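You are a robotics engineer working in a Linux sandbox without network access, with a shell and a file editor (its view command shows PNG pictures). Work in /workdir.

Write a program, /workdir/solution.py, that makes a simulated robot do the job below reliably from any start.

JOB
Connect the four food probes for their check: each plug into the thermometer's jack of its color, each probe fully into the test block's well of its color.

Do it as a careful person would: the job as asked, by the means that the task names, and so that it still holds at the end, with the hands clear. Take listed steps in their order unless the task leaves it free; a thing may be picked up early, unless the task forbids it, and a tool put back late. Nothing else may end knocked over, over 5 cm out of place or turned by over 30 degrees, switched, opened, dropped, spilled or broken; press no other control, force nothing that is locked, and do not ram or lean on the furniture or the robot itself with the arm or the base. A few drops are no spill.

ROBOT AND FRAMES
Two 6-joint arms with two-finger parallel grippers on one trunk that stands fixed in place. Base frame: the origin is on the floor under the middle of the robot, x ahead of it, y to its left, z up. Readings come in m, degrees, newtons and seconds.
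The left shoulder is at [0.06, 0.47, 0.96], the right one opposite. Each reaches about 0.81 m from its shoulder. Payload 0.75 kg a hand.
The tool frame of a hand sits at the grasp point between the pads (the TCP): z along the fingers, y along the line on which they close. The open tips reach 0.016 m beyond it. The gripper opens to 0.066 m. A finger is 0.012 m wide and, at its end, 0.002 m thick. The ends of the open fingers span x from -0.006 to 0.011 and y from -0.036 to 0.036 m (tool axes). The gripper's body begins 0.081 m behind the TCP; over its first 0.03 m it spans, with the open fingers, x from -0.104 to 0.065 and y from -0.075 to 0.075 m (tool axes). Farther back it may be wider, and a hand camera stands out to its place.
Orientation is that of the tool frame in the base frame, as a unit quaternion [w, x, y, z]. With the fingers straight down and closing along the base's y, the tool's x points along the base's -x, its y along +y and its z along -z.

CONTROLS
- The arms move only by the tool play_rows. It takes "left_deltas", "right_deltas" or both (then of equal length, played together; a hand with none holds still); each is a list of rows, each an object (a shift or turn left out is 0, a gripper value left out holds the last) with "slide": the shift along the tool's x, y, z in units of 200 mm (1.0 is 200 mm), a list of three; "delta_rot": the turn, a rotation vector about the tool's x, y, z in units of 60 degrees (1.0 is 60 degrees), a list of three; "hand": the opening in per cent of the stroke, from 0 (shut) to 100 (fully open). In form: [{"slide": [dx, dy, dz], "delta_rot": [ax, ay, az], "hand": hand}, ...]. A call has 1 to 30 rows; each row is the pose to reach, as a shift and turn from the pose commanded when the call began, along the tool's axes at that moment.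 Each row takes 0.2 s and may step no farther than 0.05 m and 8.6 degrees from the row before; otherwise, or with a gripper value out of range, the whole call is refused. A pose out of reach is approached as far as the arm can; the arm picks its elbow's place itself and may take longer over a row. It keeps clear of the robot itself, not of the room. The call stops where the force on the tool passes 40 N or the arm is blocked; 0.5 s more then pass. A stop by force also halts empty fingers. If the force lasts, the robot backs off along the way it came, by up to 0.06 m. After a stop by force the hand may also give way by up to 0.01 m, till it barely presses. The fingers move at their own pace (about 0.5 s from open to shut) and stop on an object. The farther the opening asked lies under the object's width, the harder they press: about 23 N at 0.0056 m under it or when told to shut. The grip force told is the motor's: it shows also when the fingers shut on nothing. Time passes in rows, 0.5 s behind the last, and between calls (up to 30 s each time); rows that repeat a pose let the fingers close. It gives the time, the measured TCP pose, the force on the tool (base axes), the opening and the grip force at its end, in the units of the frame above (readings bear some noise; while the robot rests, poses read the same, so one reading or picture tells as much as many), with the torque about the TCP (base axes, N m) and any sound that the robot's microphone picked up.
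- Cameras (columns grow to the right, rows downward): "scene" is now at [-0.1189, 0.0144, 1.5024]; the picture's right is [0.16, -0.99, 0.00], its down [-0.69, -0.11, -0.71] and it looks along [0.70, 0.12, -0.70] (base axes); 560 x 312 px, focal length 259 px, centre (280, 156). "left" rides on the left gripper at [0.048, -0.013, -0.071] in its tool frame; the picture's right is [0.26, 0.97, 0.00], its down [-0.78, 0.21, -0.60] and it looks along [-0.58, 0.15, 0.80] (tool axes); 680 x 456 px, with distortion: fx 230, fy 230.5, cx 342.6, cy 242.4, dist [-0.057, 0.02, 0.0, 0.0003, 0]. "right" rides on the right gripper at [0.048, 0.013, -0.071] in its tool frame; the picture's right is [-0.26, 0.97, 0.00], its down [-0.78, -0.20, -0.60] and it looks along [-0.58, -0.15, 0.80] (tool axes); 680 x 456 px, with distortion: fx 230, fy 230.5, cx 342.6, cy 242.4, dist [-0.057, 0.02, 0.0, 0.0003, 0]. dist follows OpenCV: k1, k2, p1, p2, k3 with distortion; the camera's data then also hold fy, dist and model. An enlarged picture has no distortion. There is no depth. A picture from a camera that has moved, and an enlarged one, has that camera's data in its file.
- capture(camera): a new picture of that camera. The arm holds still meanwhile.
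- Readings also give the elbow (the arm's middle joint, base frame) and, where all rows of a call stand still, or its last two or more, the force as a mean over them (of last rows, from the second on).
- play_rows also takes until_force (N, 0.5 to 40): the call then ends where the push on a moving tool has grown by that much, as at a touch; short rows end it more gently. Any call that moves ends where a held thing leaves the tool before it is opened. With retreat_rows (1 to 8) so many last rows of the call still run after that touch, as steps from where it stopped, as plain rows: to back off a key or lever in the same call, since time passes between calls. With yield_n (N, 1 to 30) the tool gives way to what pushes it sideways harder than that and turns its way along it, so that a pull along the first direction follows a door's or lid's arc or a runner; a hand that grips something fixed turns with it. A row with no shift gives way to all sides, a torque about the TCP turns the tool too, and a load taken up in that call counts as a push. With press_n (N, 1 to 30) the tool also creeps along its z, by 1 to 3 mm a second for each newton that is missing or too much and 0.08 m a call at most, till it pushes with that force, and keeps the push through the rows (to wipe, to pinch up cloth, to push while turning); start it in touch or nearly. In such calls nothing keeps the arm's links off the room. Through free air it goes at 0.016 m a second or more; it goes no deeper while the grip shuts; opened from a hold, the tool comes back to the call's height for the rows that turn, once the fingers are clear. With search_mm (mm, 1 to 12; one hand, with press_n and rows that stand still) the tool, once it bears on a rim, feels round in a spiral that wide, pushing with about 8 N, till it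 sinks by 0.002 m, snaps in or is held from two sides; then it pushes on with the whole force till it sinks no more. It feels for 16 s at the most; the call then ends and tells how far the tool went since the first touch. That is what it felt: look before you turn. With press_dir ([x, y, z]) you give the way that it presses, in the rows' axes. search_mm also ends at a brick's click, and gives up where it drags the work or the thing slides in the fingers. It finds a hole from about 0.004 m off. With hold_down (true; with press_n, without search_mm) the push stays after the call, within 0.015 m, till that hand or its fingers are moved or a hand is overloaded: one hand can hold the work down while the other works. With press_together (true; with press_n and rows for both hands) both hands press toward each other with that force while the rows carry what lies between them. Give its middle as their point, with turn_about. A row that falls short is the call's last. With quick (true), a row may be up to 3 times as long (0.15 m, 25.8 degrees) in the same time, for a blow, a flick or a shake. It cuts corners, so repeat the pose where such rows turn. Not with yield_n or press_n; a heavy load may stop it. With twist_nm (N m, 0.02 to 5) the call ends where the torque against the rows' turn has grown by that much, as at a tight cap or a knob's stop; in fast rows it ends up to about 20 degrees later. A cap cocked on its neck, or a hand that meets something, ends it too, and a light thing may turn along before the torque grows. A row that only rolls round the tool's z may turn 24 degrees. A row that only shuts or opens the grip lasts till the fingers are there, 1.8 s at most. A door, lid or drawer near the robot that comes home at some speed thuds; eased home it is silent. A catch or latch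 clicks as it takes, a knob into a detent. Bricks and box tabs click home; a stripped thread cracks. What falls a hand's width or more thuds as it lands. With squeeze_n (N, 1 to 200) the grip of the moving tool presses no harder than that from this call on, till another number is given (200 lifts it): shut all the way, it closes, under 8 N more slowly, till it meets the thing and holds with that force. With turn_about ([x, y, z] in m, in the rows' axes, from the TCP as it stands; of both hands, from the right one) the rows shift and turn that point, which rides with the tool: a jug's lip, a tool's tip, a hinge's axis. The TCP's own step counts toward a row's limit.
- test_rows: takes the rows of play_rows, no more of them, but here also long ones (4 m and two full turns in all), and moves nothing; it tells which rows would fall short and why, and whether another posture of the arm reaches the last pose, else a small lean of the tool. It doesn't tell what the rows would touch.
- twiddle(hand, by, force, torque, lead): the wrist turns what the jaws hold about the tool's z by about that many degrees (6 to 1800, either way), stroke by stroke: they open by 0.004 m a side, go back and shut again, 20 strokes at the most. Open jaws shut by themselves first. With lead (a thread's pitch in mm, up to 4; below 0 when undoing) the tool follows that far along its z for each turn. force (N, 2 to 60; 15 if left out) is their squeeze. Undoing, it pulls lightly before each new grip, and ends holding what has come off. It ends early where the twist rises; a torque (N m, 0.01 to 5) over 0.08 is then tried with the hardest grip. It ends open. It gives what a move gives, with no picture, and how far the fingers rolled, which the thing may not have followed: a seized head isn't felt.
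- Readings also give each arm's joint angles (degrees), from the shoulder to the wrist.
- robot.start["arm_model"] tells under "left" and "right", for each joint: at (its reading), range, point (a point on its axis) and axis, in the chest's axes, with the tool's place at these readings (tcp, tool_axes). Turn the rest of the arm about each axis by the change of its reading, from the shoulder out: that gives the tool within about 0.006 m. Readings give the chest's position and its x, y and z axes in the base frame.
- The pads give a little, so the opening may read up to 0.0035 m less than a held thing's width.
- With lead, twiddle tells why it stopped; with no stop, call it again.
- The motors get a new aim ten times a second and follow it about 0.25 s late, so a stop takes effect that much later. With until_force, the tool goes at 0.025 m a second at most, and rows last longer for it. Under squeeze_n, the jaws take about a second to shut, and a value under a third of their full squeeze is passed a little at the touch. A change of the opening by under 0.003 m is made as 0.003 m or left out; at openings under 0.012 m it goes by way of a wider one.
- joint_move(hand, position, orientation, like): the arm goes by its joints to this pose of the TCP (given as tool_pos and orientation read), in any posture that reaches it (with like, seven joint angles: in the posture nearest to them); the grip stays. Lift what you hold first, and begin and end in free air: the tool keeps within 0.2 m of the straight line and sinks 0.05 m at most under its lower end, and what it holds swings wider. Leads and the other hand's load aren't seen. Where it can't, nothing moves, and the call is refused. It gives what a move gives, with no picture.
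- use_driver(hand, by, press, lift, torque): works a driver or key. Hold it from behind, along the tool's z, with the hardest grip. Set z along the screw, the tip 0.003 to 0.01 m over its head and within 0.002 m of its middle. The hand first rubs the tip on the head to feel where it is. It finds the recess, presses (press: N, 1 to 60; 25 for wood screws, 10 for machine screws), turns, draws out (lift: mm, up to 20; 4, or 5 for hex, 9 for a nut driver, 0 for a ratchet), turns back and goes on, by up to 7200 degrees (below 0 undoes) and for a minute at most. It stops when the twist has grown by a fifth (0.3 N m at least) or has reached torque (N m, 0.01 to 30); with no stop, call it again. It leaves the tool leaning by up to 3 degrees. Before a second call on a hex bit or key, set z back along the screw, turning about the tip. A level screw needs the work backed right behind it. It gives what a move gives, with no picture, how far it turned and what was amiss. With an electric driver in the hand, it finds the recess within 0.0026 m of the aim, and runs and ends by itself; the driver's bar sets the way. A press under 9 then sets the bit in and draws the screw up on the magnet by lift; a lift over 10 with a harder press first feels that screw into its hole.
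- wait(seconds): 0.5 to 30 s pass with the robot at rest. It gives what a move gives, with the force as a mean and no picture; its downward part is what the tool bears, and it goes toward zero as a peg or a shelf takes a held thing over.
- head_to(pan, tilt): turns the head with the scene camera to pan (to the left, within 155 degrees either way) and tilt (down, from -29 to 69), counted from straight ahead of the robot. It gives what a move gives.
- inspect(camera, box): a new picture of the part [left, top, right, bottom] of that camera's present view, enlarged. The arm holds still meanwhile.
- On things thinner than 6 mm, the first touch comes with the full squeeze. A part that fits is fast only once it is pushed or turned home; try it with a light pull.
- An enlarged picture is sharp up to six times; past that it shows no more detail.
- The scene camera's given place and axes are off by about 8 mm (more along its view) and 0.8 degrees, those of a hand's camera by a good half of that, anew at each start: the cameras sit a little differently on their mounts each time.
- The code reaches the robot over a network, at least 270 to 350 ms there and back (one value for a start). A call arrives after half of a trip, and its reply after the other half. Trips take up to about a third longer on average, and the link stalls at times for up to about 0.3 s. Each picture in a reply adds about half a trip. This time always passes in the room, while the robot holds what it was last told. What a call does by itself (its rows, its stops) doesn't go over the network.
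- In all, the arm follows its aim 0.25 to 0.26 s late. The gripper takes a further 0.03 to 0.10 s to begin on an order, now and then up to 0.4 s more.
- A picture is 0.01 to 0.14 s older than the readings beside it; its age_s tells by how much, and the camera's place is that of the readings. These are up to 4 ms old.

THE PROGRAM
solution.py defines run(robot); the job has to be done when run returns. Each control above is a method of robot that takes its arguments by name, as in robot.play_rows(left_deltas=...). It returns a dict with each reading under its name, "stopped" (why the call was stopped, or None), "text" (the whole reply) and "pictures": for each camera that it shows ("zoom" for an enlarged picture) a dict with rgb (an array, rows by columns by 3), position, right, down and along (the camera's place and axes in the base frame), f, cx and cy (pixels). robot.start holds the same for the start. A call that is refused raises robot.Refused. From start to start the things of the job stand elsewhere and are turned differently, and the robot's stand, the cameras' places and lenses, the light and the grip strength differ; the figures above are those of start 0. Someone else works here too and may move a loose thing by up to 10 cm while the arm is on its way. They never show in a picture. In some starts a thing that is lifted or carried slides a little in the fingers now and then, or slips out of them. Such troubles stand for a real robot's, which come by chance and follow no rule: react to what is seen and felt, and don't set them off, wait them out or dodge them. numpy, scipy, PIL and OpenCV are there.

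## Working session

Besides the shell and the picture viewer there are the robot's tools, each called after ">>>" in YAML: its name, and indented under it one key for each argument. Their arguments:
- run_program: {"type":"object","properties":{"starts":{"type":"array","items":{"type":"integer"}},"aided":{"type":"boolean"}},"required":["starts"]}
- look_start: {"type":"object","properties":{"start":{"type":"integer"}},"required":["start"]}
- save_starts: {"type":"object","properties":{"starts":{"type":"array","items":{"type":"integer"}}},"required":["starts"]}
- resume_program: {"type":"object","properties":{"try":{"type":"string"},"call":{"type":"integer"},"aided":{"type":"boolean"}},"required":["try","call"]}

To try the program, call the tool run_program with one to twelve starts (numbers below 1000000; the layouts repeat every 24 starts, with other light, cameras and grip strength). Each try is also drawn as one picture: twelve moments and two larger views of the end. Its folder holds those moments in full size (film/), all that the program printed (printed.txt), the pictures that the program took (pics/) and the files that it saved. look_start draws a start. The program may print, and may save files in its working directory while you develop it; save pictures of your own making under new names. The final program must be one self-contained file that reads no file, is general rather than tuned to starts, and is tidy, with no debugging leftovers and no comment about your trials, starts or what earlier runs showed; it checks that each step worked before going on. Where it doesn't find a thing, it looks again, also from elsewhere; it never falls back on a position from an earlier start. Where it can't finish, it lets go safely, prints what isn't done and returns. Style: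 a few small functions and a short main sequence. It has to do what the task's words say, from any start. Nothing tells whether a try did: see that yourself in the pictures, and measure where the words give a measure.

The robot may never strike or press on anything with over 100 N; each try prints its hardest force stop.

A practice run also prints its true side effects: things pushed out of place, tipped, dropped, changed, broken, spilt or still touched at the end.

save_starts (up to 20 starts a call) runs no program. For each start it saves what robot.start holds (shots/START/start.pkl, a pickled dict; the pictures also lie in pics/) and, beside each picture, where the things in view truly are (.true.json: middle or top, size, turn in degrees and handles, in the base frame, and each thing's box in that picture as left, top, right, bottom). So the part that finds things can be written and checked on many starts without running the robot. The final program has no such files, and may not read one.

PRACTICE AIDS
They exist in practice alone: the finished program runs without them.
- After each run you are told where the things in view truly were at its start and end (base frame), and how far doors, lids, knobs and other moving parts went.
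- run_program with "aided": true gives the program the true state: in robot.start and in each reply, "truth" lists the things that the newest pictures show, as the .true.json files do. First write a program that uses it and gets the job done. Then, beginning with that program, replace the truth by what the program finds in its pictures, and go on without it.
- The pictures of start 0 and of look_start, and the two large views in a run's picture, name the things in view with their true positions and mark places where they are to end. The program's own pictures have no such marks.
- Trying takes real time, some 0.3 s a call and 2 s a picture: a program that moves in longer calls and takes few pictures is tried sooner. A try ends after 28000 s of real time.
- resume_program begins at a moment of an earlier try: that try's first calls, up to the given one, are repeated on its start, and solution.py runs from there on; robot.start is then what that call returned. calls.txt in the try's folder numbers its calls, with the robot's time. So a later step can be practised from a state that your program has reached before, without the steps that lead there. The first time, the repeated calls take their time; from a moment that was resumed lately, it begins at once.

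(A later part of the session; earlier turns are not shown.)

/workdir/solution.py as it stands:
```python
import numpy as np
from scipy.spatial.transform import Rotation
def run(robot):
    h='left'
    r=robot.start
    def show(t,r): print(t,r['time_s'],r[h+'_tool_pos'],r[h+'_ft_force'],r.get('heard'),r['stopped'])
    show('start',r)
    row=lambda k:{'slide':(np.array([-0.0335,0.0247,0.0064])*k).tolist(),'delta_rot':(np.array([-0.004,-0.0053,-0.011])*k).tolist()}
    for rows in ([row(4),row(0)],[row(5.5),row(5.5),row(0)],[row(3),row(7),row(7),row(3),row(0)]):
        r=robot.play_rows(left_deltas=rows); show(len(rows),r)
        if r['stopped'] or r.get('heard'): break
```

```bash
cd /workdir && cat src/d_survey.py src/e_job.py src/z_dev.py dev/e8.py
```

```text
# The survey from the head


def take_overview(robot, pan):
    """Two enlarged pictures of the counter from the head camera, joined side by side."""
    robot.head_to(pan=pan, tilt=46)
    whole = View(robot.capture(camera="scene")["pictures"]["scene"])
    pixels = whole.project(grid((0.21, 0.69), (-0.58, 0.58), [COUNTER]))
    low, high = pixels.min(0), pixels.max(0)
    size = whole.size * min(np.max((high - low) / whole.size / [2, 1]), 0.5)
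    left, top = np.clip((low + high) / 2 - size * [1, 0.5], 0, whole.size - size * [2, 1])
    tiles = [robot.inspect(camera="scene", box=[float(v) for v in (x, top, x + size[0], top + size[1])])
             for x in (left, left + size[0])]
    tiles = [tile["pictures"]["zoom"] for tile in tiles]
    return View({**tiles[0], "rgb": np.hstack([tile["rgb"] for tile in tiles])})


def blobs(view, what, size, count):
    """The pixels where most of a colour lies together, the plainest first."""
    amount = cv2.blur(view.mask(what) * view.clear, size)
    for _ in range(count):
        _, top, _, pixel = cv2.minMaxLoc(amount)
        if top > 0.2:
            yield pixel
        cv2.ellipse(amount, (pixel, (2.5 * size[0], 2.5 * size[1]), 0), 0, -1)


def find_boxes(view):
    """The dark thermometer and the light block, by the kind of end that they take, with their order of colours."""
    marks = [("any", np.vstack([Box.SPOTS + at for at in Box.PLACES]), 1), ("any", Box.GAPS, -0.6)]
    guesses = [frame(Z * np.radians(yaw), [0.44, y, COUNTER + Box.HEIGHT])
               for yaw in range(-24, 25, 8) for y in np.arange(-0.375, 0.4, 0.25)]
    boxes = []
    for _ in range(2):
        pose, _ = seek(view, marks, guesses, 0.13, 0.005)
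        pose, score = seek(view, marks, turns(pose, 6, 2), 0.005, 0.001)
        seen = {colour: view.shows(colour, apply(pose, Box.SPOTS + Box.PLACES[:, None])).mean(1) for colour in COLOURS}
        order = max(itertools.permutations(COLOURS), key=lambda one: sum(seen[c][i] for i, c in enumerate(one)))
        box = Box(order, pose)
        pose = box.pose = levelled(fit(view, box.outline(), [pose], [0.004, 0.004, 1e-5], [1e-4, 1e-4, 0.1], (4, 3, 3))[0])
        note("box", view, box.outline(), pose, score=score)  # DEV
        if min(seen[colour][i] for i, colour in enumerate(order)) < 0.3:
            raise Trouble("the thermometer and the test block are not both in sight")
        boxes.append((np.median(view.shows("dark", apply(pose, Box.GAPS))), box))
        view = view.without([apply(pose, Box.CORNERS)])
    boxes.sort(key=lambda pair: pair[0])
    return {"probe": boxes[0][1], "plug": boxes[1][1]}


def find_end(view, end):
    """Where a loose end lies, or None."""
    height = COUNTER + end.width / 2
    spots = [view.at_height(pixel, height) for pixel in blobs(view, end.colour, (11, 9), 8)]
    guesses = [frame(Z * np.radians(yaw), spot) for spot in spots for yaw in range(0, 360, 15)]
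    if not guesses:
        return None
    pose, _ = seek(view, end.marks, guesses, 0.018, 0.003)
    pose, score = seek(view, end.marks, turns(pose, 12, 3), 0.004, 0.001)
    note(end.name, view, end.outline, pose, score=score)  # DEV
    return pose if score > 0.5 else None


def find_ends(view, ends, boxes):
    """Tells for each end whether it sits in its socket, and else where it lies."""
    back = max(box.pose[0, 3] for box in boxes.values()) + 0.08
    view = view.without([apply(box.pose, Box.CORNERS) for box in boxes.values()]
                        + [grid((back, 2), (-2, 2), [COUNTER])])
    for end in sorted(ends, key=lambda end: (not end.seated, -end.length)):
        end.pose = boxes[end.kind].socket(end.colour) @ end.home if end.seated else find_end(view, end)
        if end.pose is not None:
            view = view.without([apply(end.pose, end.body)])


# Choosing a hand and its tilt


def grasp(end, pitch):
    """The tool's pose in the frame of an end, leaning back by pitch, with the fingertips just over the counter."""
    pitch = np.radians(pitch)
    beyond = (end.width / 2 - 0.0015 - 0.005 * abs(np.sin(pitch))) / np.cos(pitch)
    return frame(-Y * pitch, -0.005 * X) @ frame(DOWN, Z * (0.016 - beyond))


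def best_roll(arm, end, socket, hold):
    """The turn about the pin with which this hand best reaches the socket, and what it costs."""
    def cost(roll):
        spare = arm.spare(socket @ frame(X * np.radians(roll)) @ end.home @ inv(hold))
        return abs(roll) + 5000 * max(0.024 - spare, 0)
    roll = min(range(-50, 51, 5), key=cost)
    return roll, cost(roll)


def plan(arms, end, socket):
    """The hand and the grasp that suit both the place of an end and its socket."""
    def cost(option):
        arm, pitch = option
        tool = grasp(end, pitch)
        return (best_roll(arm, end, socket, inv(tool))[1] + abs(pitch - 12)
                + 5000 * max(0.016 - arm.spare(end.pose @ tool), 0))
    arm, pitch = min(itertools.product(arms, range(0, 37, 3)), key=cost)
    say("plan", end.name, arm.name, pitch, round(cost((arm, pitch))), best_roll(arm, end, socket, inv(grasp(end, pitch))))  # DEV
    return arm, grasp(end, pitch)


# Measuring with a hand's camera


def sight_end(arm, end, span):
    """Finds a loose end under the hand."""
    around = apply(end.pose, end.body + np.sign(end.body) * [span, span, 0])
    view = arm.look(around, 10).without(arm.fingers())
    pose, _ = seek(view, end.marks, turns(end.pose, 20, 10), span, span / 15)
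    pose, share = fit(view, end.outline, along_sight(view, pose, (-0.012, 0, 0.012)), 0.015, 0.1)
    note("end", view, end.outline, pose, share=share)  # DEV
    if share < 0.5:
        raise Trouble(f"the {end.name} is not where it was")
    end.pose = levelled(pose)


def sight_box(arm, box, covers=()):
    """Finds a box before the hand, and takes from it how the hand is truly turned."""
    view = arm.look(apply(box.pose, Box.CORNERS * [0.3, 1.2, 1.5]), 15).without([*arm.fingers(), *covers])
    pose, _ = seek(view, box.marks(), [moved(box.pose, Z * z) for z in (-0.01, 0, 0.01)], 0.045, 0.003)
    pose, share = fit(view, box.outline(), along_sight(view, pose, (-0.015, 0, 0.015)), 0.02, 0.1)
    note("box", view, box.outline(), pose, share=share)  # DEV
    if share < 0.45:
        raise Trouble("the box is not where it was")
    seen = inv(arm.pose) @ pose
    true = box.pose[:3, :3] @ seen[:3, :3].T
    arm.set_skew(arm.skew @ frame(arm.pose[:3, :3].T @ true))
    say("box", mm(inv(box.pose) @ arm.pose @ seen), "skew", mm(arm.skew))  # DEV
    box.pose = arm.pose @ seen


def sight_hold(arm, end):
    """Measures how the fingers hold an end."""
    view = arm.look(apply(arm.pose @ arm.hold, end.body), 25)
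    pose, _ = seek(view, end.marks[:1], [arm.pose @ arm.hold], 0.006, 0.001)
    guesses = along_sight(view, pose, np.arange(-0.008, 0.009, 0.004))
    pose, share = fit(view, end.held_outline, guesses, 0.01, [0.01, 0.08, 0.01])
    note("held", view, end.held_outline, pose, share=share, gap=arm.gap * 1e3)  # DEV
    say("hold", mm(inv(arm.hold) @ inv(arm.pose) @ pose))  # DEV
    if share < 0.3:
        raise Trouble(f"the {end.name} does not sit well in the fingers")
    arm.hold = inv(arm.pose) @ pose


def sight_pin(arm, end, socket, box):
    """Measures the socket and the held end in one picture. Gives the socket, and the pin's tip in its frame."""
    held = arm.pose @ arm.hold
    view = arm.look(np.vstack([apply(held, end.body), apply(socket, ring(0.016, 8)), apply(socket, Box.LABEL)]), 10)
    past = view.without([*arm.fingers(), apply(held, end.body), apply(held, end.needle)])
    outline = box.outline(box.places[end.colour])
    socket, share = fit(past, outline, along_sight(view, socket, (-0.006, 0, 0.006)), 0.008, 0.02)
    note("socket", past, outline, socket, share=share)  # DEV
    outline = end.outline_before(inv(held) @ socket)
    guesses = along_sight(view, held, (-0.002, 0, 0.002))
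    held, held_share = fit(view, outline, guesses, 0.003, [0.01, 0.03, 0.01], (16, 10, 6, 4, 3, 3))
    note("pin", view, outline, held, share=held_share)  # DEV
    say("pin", mm(inv(socket) @ held @ frame(shift=end.tip)), "slip", mm(inv(arm.hold) @ inv(arm.pose) @ held), round(share, 2), round(held_share, 2))  # DEV
    if min(share, held_share) < 0.3:
        raise Trouble(f"the {end.name} or its socket is lost from sight")
    arm.hold = inv(arm.pose) @ held
    return socket, apply(inv(socket) @ held, end.tip)


# The steps


def calibrate(arm, box):
    """Shows the open fingertips to the hand's camera against the counter."""
    for back, aside in ((0.10, 0.06), (0.08, 0), (0.12, 0.1)):
        spot = apply(box.pose, [-back, aside * arm.side, 0.06])
        arm.travel(frame(DOWN, spot), gap=OPEN)
        if arm.find_fingertips():
            return
    raise Trouble(f"the {arm.name} fingertips do not show")


def back_up(arm, box):
    """Slides a light box back with the shut fingers till the ledge behind it holds it."""
    tool = frame(-Y * np.radians(38)) @ frame(DOWN) @ frame(shift=[0.005, 0, -0.016])
    before = lambda way, up: frame(shift=box.pose[:3, 3] - X * way + Z * up) @ tool
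    arm.travel(before(0.07, 0.045), gap=0)
    sight_box(arm, box)
    arm.settle(before(0.04, 0.01), 0.004)
    arm.close_in(arm.lag @ before(0.008, 0.01), X)
    push = Push(arm, X)
    push.on(0.055, 20, 0.005)
    push.ease()
    arm.go(moved(arm.aim, -0.03 * X), moved(arm.aim, 0.08 * Z - 0.05 * X))


def pick(arm, end, tool):
    """Takes an end by its body and lifts it."""
    gap = end.width + 0.012
    arm.travel(moved(end.pose @ tool, 0.11 * Z), gap=0.04)
    arm.go(moved(end.pose @ tool, 0.07 * Z))
    sight_end(arm, end, 0.035)
    arm.go(arm.lag @ moved(end.pose @ tool, 0.02 * Z), step=0.015, gap=gap)
    sight_end(arm, end, 0.012)
    arm.settle(end.pose @ tool, (0.004, 0.003, 0.0012))
    for _ in range(3):
        arm.set_gap(0)
        say("gap", arm.gap)  # DEV
        if arm.gap < end.width + 0.001:
            break
        arm.set_gap(gap)
        arm.settle(moved(arm.pose, 0.0025 * Z), (0.004, 0.003, 0.001))
    if not end.width - 0.0035 < arm.gap < end.width + 0.001:
        raise Trouble(f"the fingers did not get the {end.name} alone")
    arm.hold = inv(arm.pose) @ end.pose
    arm.hold = moved(arm.hold, -Y * arm.hold[1, 3])
    arm.go(moved(arm.aim, 0.055 * Z), step=0.015)
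    sight_hold(arm, end)


def sight_line(arm, end):
    """The way in which the camera looks at the pin's tip, in the end's frame, scaled to 1 along the pin."""
    way = end.tip - (inv(arm.hold) @ arm.mount)[:3, 3]
    return way / way[0]


def line_up(arm, end, box, socket, aim_at, lag):
    """Brings the pin's tip just before a pose in the socket's frame, along the camera's line of sight.

    Gives the socket, the joints' lag and the move that sets the tip on that point.
    """
    for turn in range(6):
        goal, way = socket @ aim_at, sight_line(arm, end)
        standoff = 0.016 if lag is None else 0.007
        before = goal @ frame(shift=-end.tip - standoff * way) @ inv(arm.hold)
        arm.close_in((arm.lag if lag is None else lag) @ before, unit(goal[:3, :3] @ way))
        socket, tip = sight_pin(arm, end, socket, box)
        lag, left = arm.lag, aim_at[:3, 3] - tip
        way = (inv(socket) @ arm.pose @ arm.hold)[:3, :3] @ sight_line(arm, end)
        miss = way * left[0] / way[0] - left
        say("miss", np.round(miss * 1e3, 1))  # DEV
        if 0.003 < left[0] < 0.01 and np.linalg.norm(miss) < 0.001 + 0.0002 * turn:
            return socket, lag, socket[:3, :3] @ left * (1 + 0.0005 / left[0])
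    raise Trouble(f"the {end.name} can't be lined up with its socket")


def insert(arm, end, box):
    """Carries a held end to its socket and pushes it home."""
    roll, _ = best_roll(arm, end, box.socket(end.colour), arm.hold)
    before = box.socket(end.colour) @ frame(X * np.radians(roll), [-0.035, 0, 0.022]) @ frame(shift=-end.tip)
    arm.travel(before @ inv(arm.hold))
    held = arm.pose @ arm.hold
    sight_box(arm, box, [apply(held, end.body), apply(held, end.needle)])
    socket, lag = box.socket(end.colour), None
    roll, _ = best_roll(arm, end, socket, arm.hold)
    say("roll", roll)  # DEV
    for bias in np.vstack([np.zeros((3, 3)), ring(0.001, 4)]):
        socket, lag, way = line_up(arm, end, box, socket, frame(X * np.radians(roll), bias), lag)
        arm.go(moved(arm.aim, way), step=0.003)
        push = Push(arm, socket[:3, 0])
        push.on(0.007, 8, 0.002)
        socket, tip = sight_pin(arm, end, socket, box)
        if tip[0] > 0.0045 and np.linalg.norm(tip[1:]) < 0.003:
            push.on(end.pin + 0.015, 32, 0.003)
            sight_pin(arm, end, socket, box)  # DEV
        push.ease()
        if push.snapped:
            return
        arm.go(moved(arm.aim, -socket[:3, 0] * (push.gone + 0.012)), step=0.006)
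    raise Trouble(f"the {end.name} did not go in")


def let_go(arm, end):
    arm.set_gap(end.width + 0.010)
    arm.hold = None
    up = arm.aim @ frame(shift=-0.035 * Z)
    arm.go(up, moved(up, 0.07 * Z - 0.03 * X), step=0.02)


import pickle
np.set_printoptions(precision=4, suppress=True, linewidth=200)
LOG, NOTES = [], []
def mm(T):
    t = twist(T); return f"{np.round(t[:3]*1e3,1)} {np.round(np.degrees(t[3:]),1)}"
def note(tag, view=None, outline=None, pose=None, **data):
    pts = None
    if outline is not None:
        pts = np.vstack([view.project(apply(pose, p)) for _, p, _ in outline((inv(pose) @ view.pose)[:3, 3])]).astype(np.float32)
    NOTES.append(dict(call=len(LOG), tag=tag, pts=pts, pose=pose, clear=None if view is None else np.packbits(view.clear > .5), shape=None if view is None else view.clear.shape, **data))
def say(*a):
    NOTES.append(dict(call=len(LOG), tag='say', text=' '.join(str(x) for x in a)))
class Recorder:
    def __init__(s, robot):
        s.robot, s.start, s.Refused = robot, robot.start, robot.Refused
    def __getattr__(s, name):
        def call(**k):
            r = getattr(s.robot, name)(**k)
            LOG.append((name, k, {**r, 'pictures': {n: {a: b for a, b in p.items() if a != 'rgb'} for n, p in r.get('pictures', {}).items()}}))
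            return r
        return call
_run = run
def run(robot):
    try:
        _run(Recorder(robot))
    finally:
        pickle.dump((LOG, NOTES, {**robot.start, 'pictures': {n: {a: b for a, b in p.items() if a != 'rgb'} for n, p in robot.start['pictures'].items()}}), open('log.pkl', 'wb'))


def run(robot):
    arms=[Arm(robot,n) for n in ('left','right')]
    ends=[End('plug',c) for c in ('blue','green','yellow','red')]+[End('probe',c) for c in ('green','red','blue','yellow')]
    for a in arms: a.park()
    boxes=find_boxes(take_overview(robot,0)); off={}
    for a,k in zip(arms,('plug','probe')):
        p=boxes[k].pose[:3,3]
        calibrate(a,boxes[k]); back_up(a,boxes[k]); a.park(); off[k]=boxes[k].pose[:3,3]-p
    for end in ends:
        view=take_overview(robot,0); boxes=find_boxes(view); find_ends(view,ends,boxes)
        if end.pose is None: print(end.name,'not found'); continue
        box=boxes[end.kind]; box.pose=moved(box.pose,off[end.kind]); end.pose=moved(end.pose,off[end.kind]); p=box.pose[:3,3]
        arm,tool=plan(arms,end,box.socket(end.colour))
        try:
            pick(arm,end,tool); insert(arm,end,box); end.seated=True; off[end.kind]+=box.pose[:3,3]-p
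        except Trouble as t:
            print(end.name,t); say('TROUBLE',t)
        let_go(arm,end); arm.park()
    take_overview(robot,0)
    print([e.name for e in ends if not e.seated])
```

```bash
cd /workdir && cat dev/lib.py lg.py vw.py ov.py t10.py; ls runs | tail -20; ls runs/014*24* | head -20; ls shots | tr '\n' ' '
```

```text
import glob, json, sys, pickle
src=''.join(open(f).read() for f in sorted(glob.glob('/workdir/src/[a-y]_*.py')))
NOTES=[]
def note(tag,view=None,outline=None,pose=None,**k): NOTES.append(dict(tag=tag,view=view,outline=outline,pose=pose,**k))
def say(*a): pass
exec(src)
exec(open('/workdir/dev/util.py').read())
def pic(run,n,cam='zoom'):
    j=json.load(open(f'/workdir/runs/{run}/pics/{n:03d}_{cam}.json'))
    j['rgb']=cv2.imread(f'/workdir/runs/{run}/pics/{n:03d}_{cam}.png')[:,:,::-1]
    return j
def picfile(run,L,n):
    fs=sorted(f for f in glob.glob(f'/workdir/runs/{run}/pics/*.png') if not f.split('/')[-1].startswith('000'))
    k=sum(len(r['pictures']) for _,_,r in L[:n-1])
    return fs[k]
def logpic(run,L,n,cam='zoom'):
    j=dict(L[n-1][2]['pictures'][cam]); j['rgb']=cv2.imread(picfile(run,L,n))[:,:,::-1]
    return j
def overview(run):
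    L,N,S=load(run)
    ns=[i+1 for i,(n,k,r) in enumerate(L) if n=='inspect' and k['camera']=='scene'][:2]
    t=[logpic(run,L,n) for n in ns]
    T={}
    for r in [S]+[L[n-1][2] for n in [ns[0]-1]+ns]:
        T.update({x['name']:x for x in r.get('truth',[])})
    return View({**t[0],'rgb':np.hstack([x['rgb'] for x in t])}),T
def bgr(v): return np.ascontiguousarray(v.rgb.clip(0,255).astype(np.uint8)[:,:,::-1])
def notepic(run,L,n,gain=1.0):
    """picture of a note with its outline"""
    k=max(i+1 for i in range(n['call']) if L[i][2]['pictures'])
    im=cv2.imread(picfile(run,L,k)); im=(255*(im/255)**gain).astype(np.uint8)
    if n['pts'] is not None:
        for u in n['pts'][::2]:
            if abs(u).max()<3000: cv2.circle(im,(int(u[0]*16),int(u[1]*16)),12,(255,0,255),-1,cv2.LINE_AA,4)
    txt=f"{n['call']} {n['tag']} "+' '.join(f'{k}={v:.2f}' if isinstance(v,(float,np.floating)) else f'{k}={v}' for k,v in n.items() if k not in ('call','tag','pts','pose','clear','shape') and not isinstance(v,np.ndarray))
    cv2.putText(im,txt,(3,20),0,0.7,(0,0,0),4); cv2.putText(im,txt,(3,20),0,0.7,(255,255,0),2)
    return im
def plot(series,w=400,h=300,title=''):
    im=np.full((h,w,3),255,np.uint8); A=np.vstack([np.c_[x,y] for x,y in series]); lo,hi=A.min(0),A.max(0); sp=np.maximum(hi-lo,1e-9)
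    f=lambda p:(int(30+(p[0]-lo[0])/sp[0]*(w-40)),int(h-20-(p[1]-lo[1])/sp[1]*(h-40)))
    cv2.line(im,f((lo[0],0)),f((hi[0],0)),(200,200,200)); cv2.line(im,f((0,lo[1])),f((0,hi[1])),(200,200,200))
    for (x,y),c in zip(series,itertools.cycle([(255,0,0),(0,150,0),(0,0,255),(0,150,200),(150,0,150),(0,0,0)])):
        for p in zip(x,y): cv2.circle(im,f(p),2,c,-1)
    cv2.putText(im,f'{title} x {lo[0]:.3g}..{hi[0]:.3g} y {lo[1]:.3g}..{hi[1]:.3g}',(3,12),0,0.4,(0,0,0),1)
    return im

def true_end(T,kind,col):
    e=End(kind,col); c=np.array(T[e.name]['centre']); ends=np.array(T[col+' lead']['corners'])
    p=ends[np.argmin(np.linalg.norm(ends-c,axis=1))]; d=c-p
    return frame([0,0,np.arctan2(d[1],d[0])],p)@frame(shift=[e.length/2+.008,0,0])
def true_box(T,kind):
    t=T['bench thermometer' if kind=='plug' else 'test block']; return frame([0,0,np.radians(t['yaw']+90)],t['centre'])@frame(shift=[-0.039,0,0.002])
import sys,pickle,glob
run=glob.glob('/workdir/runs/*'+sys.argv[1])[-1] if not sys.argv[1][0]=='/' else sys.argv[1]
run=sorted(glob.glob('/workdir/runs/*'+sys.argv[1]))[-1]
L,N,S=pickle.load(open(run+'/log.pkl','rb'))
a,b=(int(sys.argv[2]),int(sys.argv[3])) if len(sys.argv)>3 else (0,10**9)
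pat=sys.argv[4].split(',') if len(sys.argv)>4 else None
for n in N:
    if a<=n['call']<=b:
        t=n['text'] if n['tag']=='say' else ('  <%s> '%n['tag']+' '.join(f'{k}={v:.2f}' for k,v in n.items() if k in('share','score','gap')) if n['tag'] in ('end','held','fingers','box') and 'score' not in n else None)
        if t and (pat is None or any(p in t for p in pat)): print(n['call'],' '.join(t.split()))
exec(open('dev/lib.py').read())
run=sorted(glob.glob('/workdir/runs/*'+sys.argv[1]))[-1].split('/')[-1]; L,N,S=load(run)
spec=sys.argv[2]; cols=int(sys.argv[3]) if len(sys.argv)>3 else 3; scale=float(sys.argv[4]) if len(sys.argv)>4 else 0.6
calls=[]
for part in spec.split(','):
    a,*b=part.split('-'); calls+=range(int(a),int(b[0] if b else a)+1)
ims=[]
for c in calls:
    if c>len(L) or not L[c-1][2]['pictures']: continue
    if L[c-1][1].get('camera')=='scene':
        if len(sys.argv)>5 and L[c-1][0]=='inspect': ims.append(cv2.imread(picfile(run,L,c)))
        continue
    ns=[n for n in N if n['call']==c and n['tag']!='say']
    n=dict(ns[-1]) if ns else dict(call=c,tag='',pts=None)
    if len(ns)>1: n['pts']=np.vstack([m['pts'] for m in ns if m['pts'] is not None]); n['first']=ns[0].get('share',0)
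    ims.append(notepic(run,L,n,0.8))
import os
if os.path.exists('pics/a.png'): os.remove('pics/a.png')
sheet(ims,cols,scale=scale)
exec(open('dev/lib.py').read())
import os
ims=[]
sel=[int(x) for x in sys.argv[2].split(',')] if len(sys.argv)>2 and sys.argv[2]!='all' else None
cols=int(sys.argv[3]) if len(sys.argv)>3 else 2; scale=float(sys.argv[4]) if len(sys.argv)>4 else 0.8
for name in sys.argv[1].split(','):
    run=sorted(glob.glob('/workdir/runs/*'+name))[-1].split('/')[-1]; L,N,S=load(run)
    cs=[i+1 for i,(n,k,r) in enumerate(L) if n=='inspect' and k['camera']=='scene']
    pairs=list(zip(cs[::2],cs[1::2]))
    for a,b in ([pairs[i] for i in sel] if sel else pairs):
        im=np.hstack([cv2.imread(picfile(run,L,c)) for c in (a,b)])
        for n in N:
            if n['call']==b and n['tag']!='say' and n['pts'] is not None and n['tag']!='box' and os.environ.get('O'):
                cv2.polylines(im,[cv2.convexHull(n['pts'].round().astype(np.int32))],True,(255,0,255),1)
                cv2.putText(im,'%.2f'%n['score'],tuple(n['pts'].max(0).astype(int)),0,0.4,(255,255,255),1)
        im=np.ascontiguousarray(im[:,220:1060]); cv2.putText(im,f'{run} {b}',(3,16),0,0.55,(255,255,0),2); ims.append(im)
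if os.path.exists('pics/a.png'): os.remove('pics/a.png')
sheet(ims,cols,scale=scale)
exec(open('dev/lib.py').read())
ORD={'plug':('red','yellow','green','blue'),'probe':('green','red','blue','yellow')}
class R: pass
for s in range(24):
    r=R(); r.start=pickle.load(open(f'shots/{s}/start.pkl','rb')); arms=[Arm(r,n) for n in ('left','right')]
    T={t['name']:t for t in json.load(open(f'shots/{s}/pics/000_scene.true.json'))['things']}
    px=[t['centre'][0] for n,t in T.items() if n=='measuring jug']
    ledge=px[0]-.112 if px else [x for x in (.513,.563,.613) if x>max(T[b]['centre'][0] for b in('bench thermometer','test block'))+.04][0]
    out=[]
    for kind,b in (('plug','bench thermometer'),('probe','test block')):
        box=Box(ORD[kind],frame(shift=[ledge-.078,T[b]['centre'][1],.94]))
        for col in ORD[kind]:
            if col+' '+kind not in T: out.append('     ?     '); continue
            e=End(kind,col); c=np.array(T[e.name]['centre']); sg=1 if kind=='plug' else -1
            e.pose=frame(Z*sg*np.pi/2,c-Y*sg*(e.pin-.008)/2); opts=[]
            for a in arms:
                for p in range(0,40,3):
                    g=grasp(e,p); sp=a.spare(e.pose@g)
                    for ro in range(-50,51,5):
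                        s2=a.spare(box.socket(col)@frame(X*np.radians(ro))@e.home@g)
                        opts.append((abs(ro)+3*max(abs(ro)-20,0)+abs(p-12)+5000*(max(.016-sp,0)+max(.024-s2,0)),a.name[0],p,ro,min(sp,s2)))
            o=min(opts); out.append('%s%3d/%3d%s'%(o[1],o[2],o[3],'   ' if o[4]>.016 else '!%2d'%(o[4]*1e3)))
    print('%2d'%s,'%.3f'%(ledge-.078),' |'.join(out))
011_start0
012_start24
012_start25
012_start26
012_start27
012_start28
012_start29
012_start30
012_start31
012_start32
012_start33
012_start34
012_start35
013_start24
014_start24
014_start25
014_start27
014_start28
015_start27
016_start27
calls.txt
film
film.png
log.pkl
pics
printed.txt
solution.py
0 1 10 11 12 13 14 15 16 17 18 19 2 20 21 22 23 3 4 5 6 7 8 9 
```

View /workdir/start0/pics/000_scene.png

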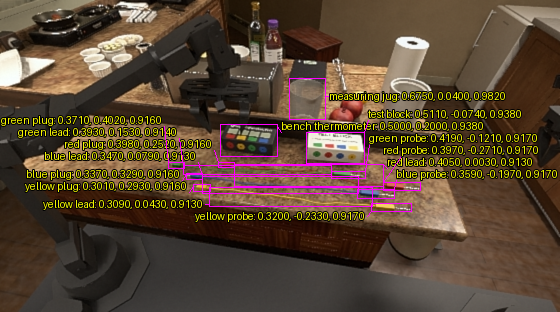

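```bash
cd /workdir && python3 ov.py 014_start25,014_start27 0,4,5,-1 2 0.8; python3 t10.py; cat dev/util.py
```

```text
 0 0.485 l 12/  0    |l 12/  0    |l 12/  0    |l 12/  0    |r 15/  5    |r 12/  0    |r 12/  0    |r 12/  0   
 1 0.435 l 12/  0    |l 12/  0    |l 12/  0    |l 12/  0    |r 12/  0    |r 12/  0    |r 12/  0    |r 12/  0   
 2 0.435 l 12/  0    |l 12/  0    |l 12/  0    |l 12/ -5    |r 12/  0    |r 12/  0    |r 12/  0    |r 12/  0   
 3 0.435 l 12/  0    |l 12/  0    |l 12/  0    |l 12/  0    |r 12/  0    |r 12/  0    |r 12/  0    |r 12/  0   
 4 0.435 l 15/  0    |r 18/  0    |r 24/  0    |l 33/-20    |r 12/  0    |r 12/  0    |r 12/  0    |r 12/  0   
 5 0.535 l  0/-25    |l 15/-15    |l 21/-20    |l 33/-20    |r 12/  0    |r 12/  0    |r 12/  0    |r 12/  0   
 6 0.485 l 12/  0    |l 12/  0    |l 12/  0    |l 12/  0    |r 12/  0    |r 12/  0    |r 12/  0    |r 12/  0   
 7 0.485 l 12/  0    |l 12/  0    |l 12/  0    |l 15/ -5    |r 12/  0    |r 12/  0    |r 12/  0    |r 12/  0   
 8 0.435 l 12/  0    |l 12/  0    |l 12/  0    |l 12/  0    |r 12/  0    |r 12/  0    |r 12/  0    |r 12/  0   
 9 0.485 l 12/  0    |l 15/  0    |l 24/  0    |l 12/-20    |r 12/  0    |r 12/  0    |r 12/  0    |r 12/  0   
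10 0.485 l 12/  0    |l 12/  0    |l 15/ -5    |l 15/-15    |r 12/  0    |r 12/  0    |r 12/  0    |r 12/  0   
11 0.435 l 12/  0    |l 12/  0    |l 12/  0    |l 12/  0    |r 12/  0    |r 12/  0    |r 12/  0    |r 12/  0   
12 0.485 l 12/  0    |l 12/  0    |l 12/ -5    |l 12/-15    |r 12/  0    |r 12/  0    |r 12/  0    |r 12/  0   
13 0.485 r 18/ 15    |r 24/  0    |l 18/-25    |r 27/  0    |r 12/  0    |r 12/  0    |r 12/  0    |r 12/  0   
14 0.485 l 12/  0    |l 12/  0    |l 12/  0    |l 12/-10    |r 12/  0    |r 12/  0    |r 12/  0    |r 12/  0   
15 0.485 l 12/  0    |l 12/  0    |l 12/  0    |l 12/-10    |r 12/  0    |r 12/  0    |r 12/  0    |r 12/  0   
16 0.535 l  9/-20    |l 18/-20    |l  3/-45!14 |r 27/  0    |r 12/  0    |r 12/  0    |r 12/  0    |r 12/  0   
17 0.435 l 12/  0    |r 12/  5    |l 15/-15    |l 21/-20    |r 12/  0    |r 12/  0    |r 12/  0    |r 12/  0   
18 0.485 l 12/  0    |l 12/  0    |l 12/  0    |l 15/ -5    |r 12/  0    |r 12/  0    |r 12/  0    |r 12/  0   
19 0.435 r 15/  0    |r 15/  0    |r 27/  0    |l 33/-25    |r 12/  0    |r 12/  0    |r 12/  0    |r 12/  0   
20 0.485 l 12/  0    |l 12/ -5    |l 12/-15    |l 15/-20    |r 12/  0    |r 12/  0    |r 12/  0    |r 12/  0   
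21 0.435 l 12/  0    |l 12/  0    |l 12/  0    |l 12/  0    |r 12/  0    |r 12/  0    |r 12/  0    |r 12/  0   
22 0.435 l 12/  0    |r 12/  5    |l 15/-15    |l 21/-20    |r 12/  0    |r 12/  0    |r 12/  0    |r 12/  0   
23 0.435 l 12/  0    |l 12/  0    |l 12/  0    |l 12/-10    |r 12/  0    |r 12/  0    |r 12/  0    |r 12/  0   
import pickle
np.set_printoptions(precision=4,suppress=True,linewidth=200)
def load(run):
    return pickle.load(open(f'runs/{run}/log.pkl','rb'))
def draw(view,outline,pose,img=None):
    if img is None: img=np.ascontiguousarray(view.rgb.clip(0,255).astype(np.uint8)[:,:,::-1])
    for what,p,o in outline((inv(pose)@view.pose)[:3,3]):
        for u in view.project(apply(pose,p)): cv2.circle(img,(int(u[0]*16),int(u[1]*16)),10,(255,0,255),-1,cv2.LINE_AA,4)
    return img
def sheet(ims,cols,name='pics/a.png',scale=1):
    H=max(i.shape[0] for i in ims); W=max(i.shape[1] for i in ims)
    pad=[np.pad(i,((0,H-i.shape[0]),(0,W-i.shape[1]),(0,0))) for i in ims]
    while len(pad)%cols: pad.append(np.zeros((H,W,3),np.uint8))
    im=np.vstack([np.hstack(pad[r:r+cols]) for r in range(0,len(pad),cols)])
    cv2.imwrite(name,cv2.resize(im,None,fx=scale,fy=scale,interpolation=cv2.INTER_AREA))
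def mm(T):
    t=twist(T); return f"{np.round(t[:3]*1e3,2)} {np.round(np.degrees(t[3:]),2)}"
def show(trace,pad=25,scale=3,gain=1.0):
    v=trace[0][0]; px=np.vstack([t[2] for t in trace]); px=px[v.holds(px)]; lo=np.maximum(px.min(0)-pad,0).astype(int); hi=np.minimum(px.max(0)+pad,v.size).astype(int)
    im=np.ascontiguousarray((255*(v.rgb/255).clip(0,1)**gain).astype(np.uint8)[lo[1]:hi[1],lo[0]:hi[0],::-1]); im=cv2.resize(im,None,fx=scale,fy=scale,interpolation=cv2.INTER_CUBIC)
    for _,what,p,n,g,c in trace:
        for a,b,w in zip(p,p+n*g[:,None],c):
            cv2.circle(im,tuple(((a-lo+.5)*scale*16-8).astype(int)),14,(255,0,255),-1,cv2.LINE_AA,4)
            if w>.2: cv2.circle(im,tuple(((b-lo+.5)*scale*16-8).astype(int)),14,(0,255,0),-1,cv2.LINE_AA,4)
    return im
```

View /workdir/pics/a.png

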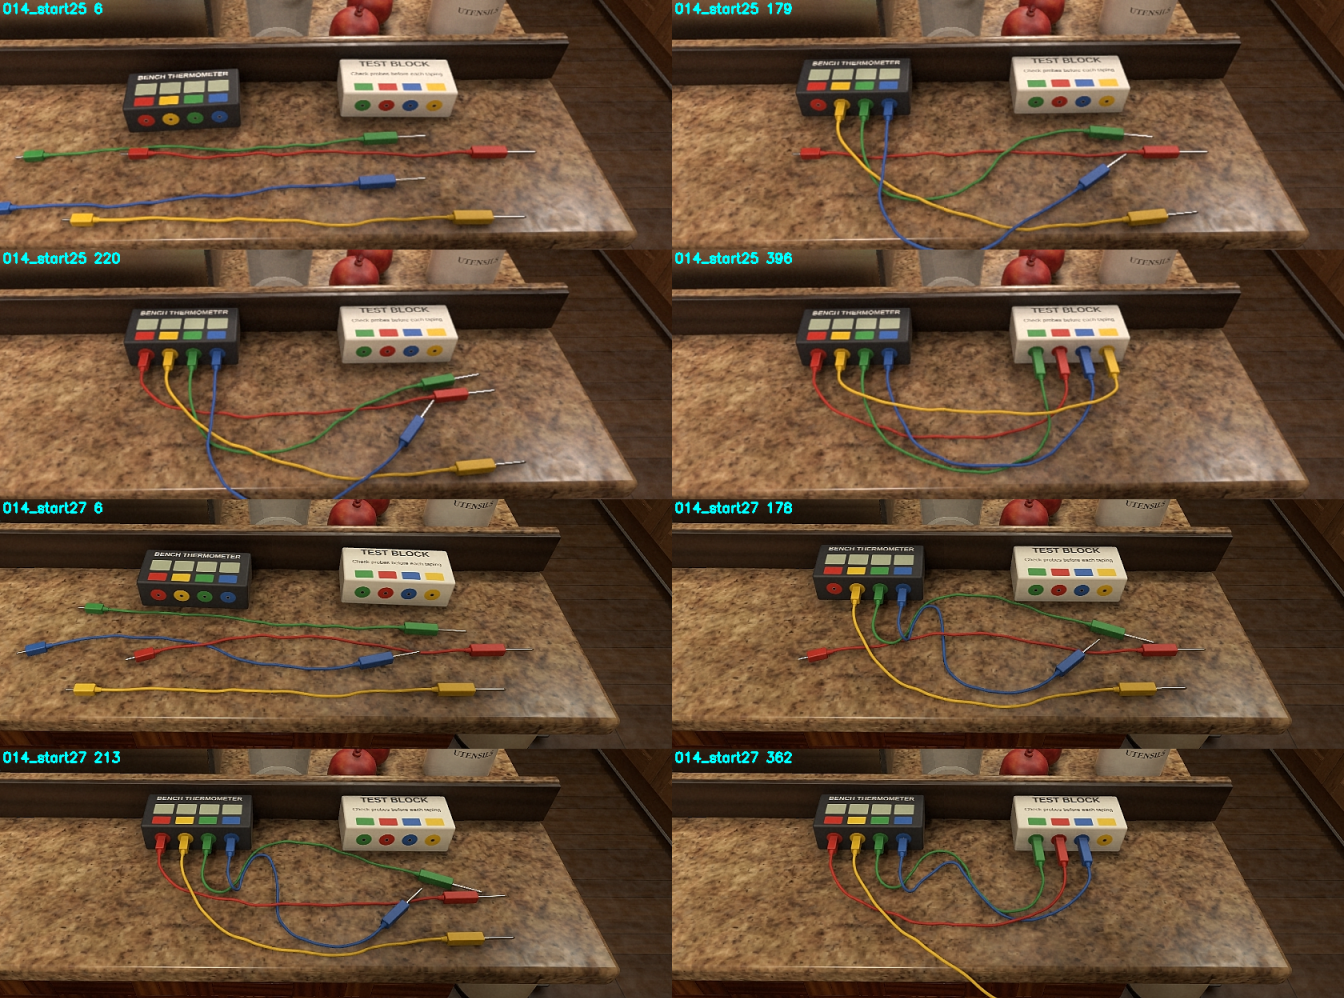

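```bash
cd /workdir && python3 ov.py 014_start27,014_start24,014_start28 5,6,7,8 4 0.55; ls runs/014_start27/film
```

```text
00_0s.png
01_29s.png
02_51s.png
03_84s.png
04_122s.png
05_163s.png
06_196s.png
07_262s.png
08_353s.png
09_421s.png
10_469s.png
11_494s.png
```

View /workdir/pics/a.png

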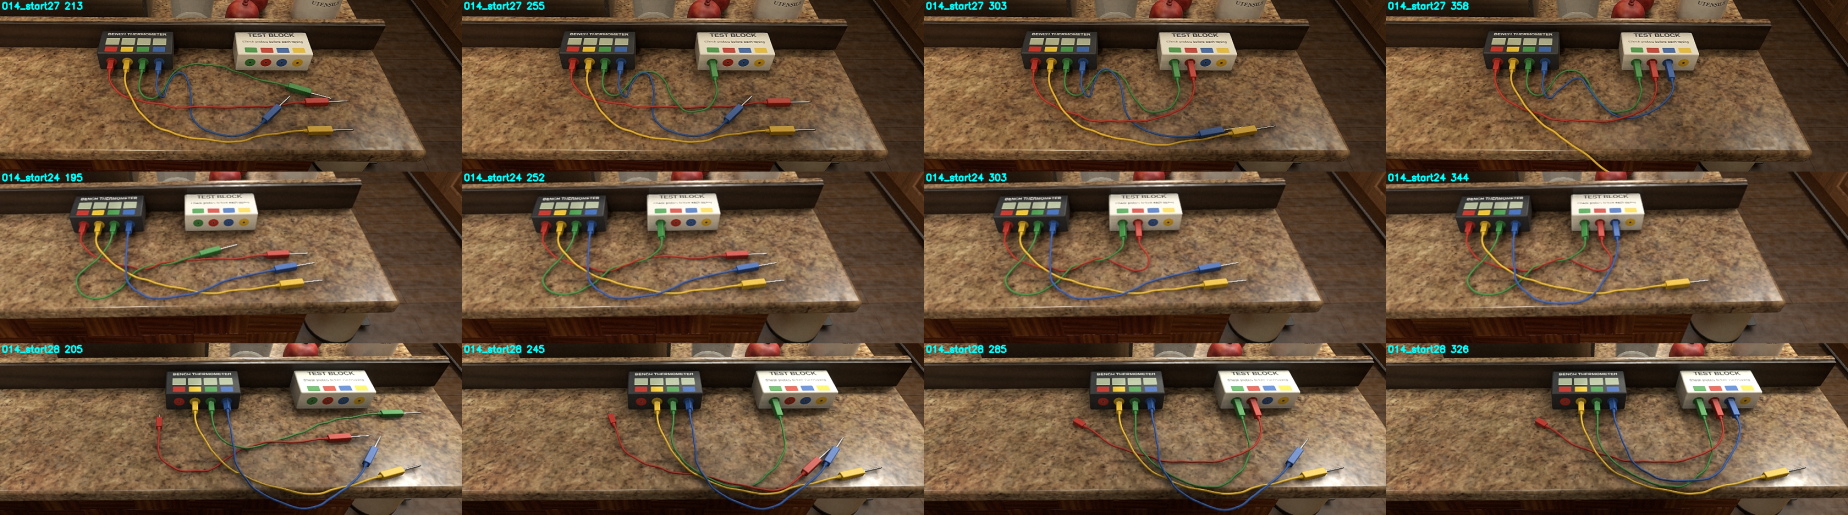

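```bash
cd /workdir && tail -32 runs/016_start27/solution.py | head -5; awk '/^def run/{c++} c==1' runs/016_start27/solution.py | head -30; cat runs/016_start27/printed.txt | cut -c1-200 | head -20; python3 lg.py 014_start25 225 262 | cut -c1-150
```

```text
import numpy as np
from scipy.spatial.transform import Rotation
def run(robot):
    h='left'
    r=robot.start
def run(robot):
    h='left'
    r=robot.start
    def show(t,r): print(t,r['time_s'],r[h+'_tool_pos'],r[h+'_ft_force'],r.get('heard'),r['stopped'])
    show('start',r)
    row=lambda k:{'slide':(np.array([-0.0335,0.0247,0.0064])*k).tolist(),'delta_rot':(np.array([-0.004,-0.0053,-0.011])*k).tolist()}
    for rows in ([row(4),row(0)],[row(5.5),row(5.5),row(0)],[row(3),row(7),row(7),row(3),row(0)]):
        r=robot.play_rows(left_deltas=rows); show(len(rows),r)
        if r['stopped'] or r.get('heard'): break
start 131.8 [0.413, 0.0551, 0.954] [-24.9, 11.2, -0.3] None None
2 133.1 [0.4143, 0.0551, 0.954] [-23.4, 9.6, 1.1] None None
3 134.5 [0.4182, 0.0552, 0.9537] [2.3, -3.0, 2.8] snap stopped in row 3 (left hand): the arm was blocked; the commanded pose is now the measured one
225 <end> share=0.80
226 settle [-3.7 1.2 -0.5] [-0.1 0. 0.4] [-0.2 -0.6 2.8]
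227 gap 0.0129
229 <held> share=0.88 gap=12.90
229 hold [ 1.4 -0.3 1.2] [ 0.2 -0.5 0.1]
231 <box> share=0.97
231 box [ 3.6 -4.1 -5. ] [-0. 0. 0.] skew [0. 0. 0.] [-0.7 3.5 0.3]
231 roll 0
233 pin [-18.7 1.1 14.7] [ 1. 0.1 -0.2] slip [-0. 0.1 0.1] [ 0.3 0.2 -0.2] 0.96 0.92
233 miss [ 0. -0. 4.5]
235 pin [-7.3 0.1 3.6] [ 0.1 -0.1 -0.4] slip [-0. -0. 0.] [ 0.2 0.1 -0.1] 0.95 0.87
235 miss [ 0. -0.5 -0.4]
237 push [1.6 2. 0.7] [-0.8 -1.9 -1.3] 0.8 0.142
238 push [4.7 1. 0.6] [ 0.8 -0.3 -0.7] 0 0.141
239 push [7.6 1.4 0.4] [ 0.7 -0.4 -2.1] 0 0.139
240 pin [ 8.1 0.6 -0.5] [ 0.6 0.3 -0.5] slip [-0.2 0.1 0.3] [ 0.2 0.4 -0. ] 0.95 0.79
241 push [10.9 1.7 0.5] [-0.9 -1.2 -0.7] 0.9 0.137
242 push [16.1 1.3 0.6] [-1.3 -2.7 -1.6] 1.4 0.135
243 push [17.1 1.6 0.7] [-6.6 -6.3 1.6] 6.7 0.132
244 push [17.4 1.5 0.6] [-11.7 -4.6 1. ] 9.2 0.131
245 push [17.5 1.5 0.6] [-13.7 -5.7 0.8] 11.7 0.13
246 push [17.5 1.5 0.6] [-16. -5.8 0.5] 14.2 0.13
247 push [17.5 1.4 0.6] [-17.3 -3.8 0.9] 16.7 0.13
248 push [24.7 -0.2 0.9] [-14. -0.2 -3.2] 14.0 0.129
249 push [26.2 0.6 0.2] [-18.3 -5.1 1.2] 18.4 0.125
250 push [27.2 0.6 0.1] [-21.1 -6.1 1.4] 20.9 0.124
251 push [27.4 0.6 0. ] [-24.6 -5.4 -0.5] 23.4 0.123
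252 push [34.4 -0.1 -0.4] [-15.2 1.3 -2.7] 15.2 0.122
253 push [36.4 0.4 -0.3] [-19.3 -6.1 1.4] 19.4 0.119
254 push [41.9 0.1 -0.3] [-17.9 -3.1 -2.1] 18.0 0.118
255 push [45.4 0.2 -0.3] [-20.3 -5.1 1.3] 20.4 snap 0.114
256 pin [45.4 -0.1 -1.3] [ 0.5 0.2 -0.4] slip [-0.4 -0.1 -0.3] [-0.1 -0.6 -0.2] 0.83 0.55
257 ease [45.8 0.7 -0.3] [-1.8 -0.1 6.5]
```

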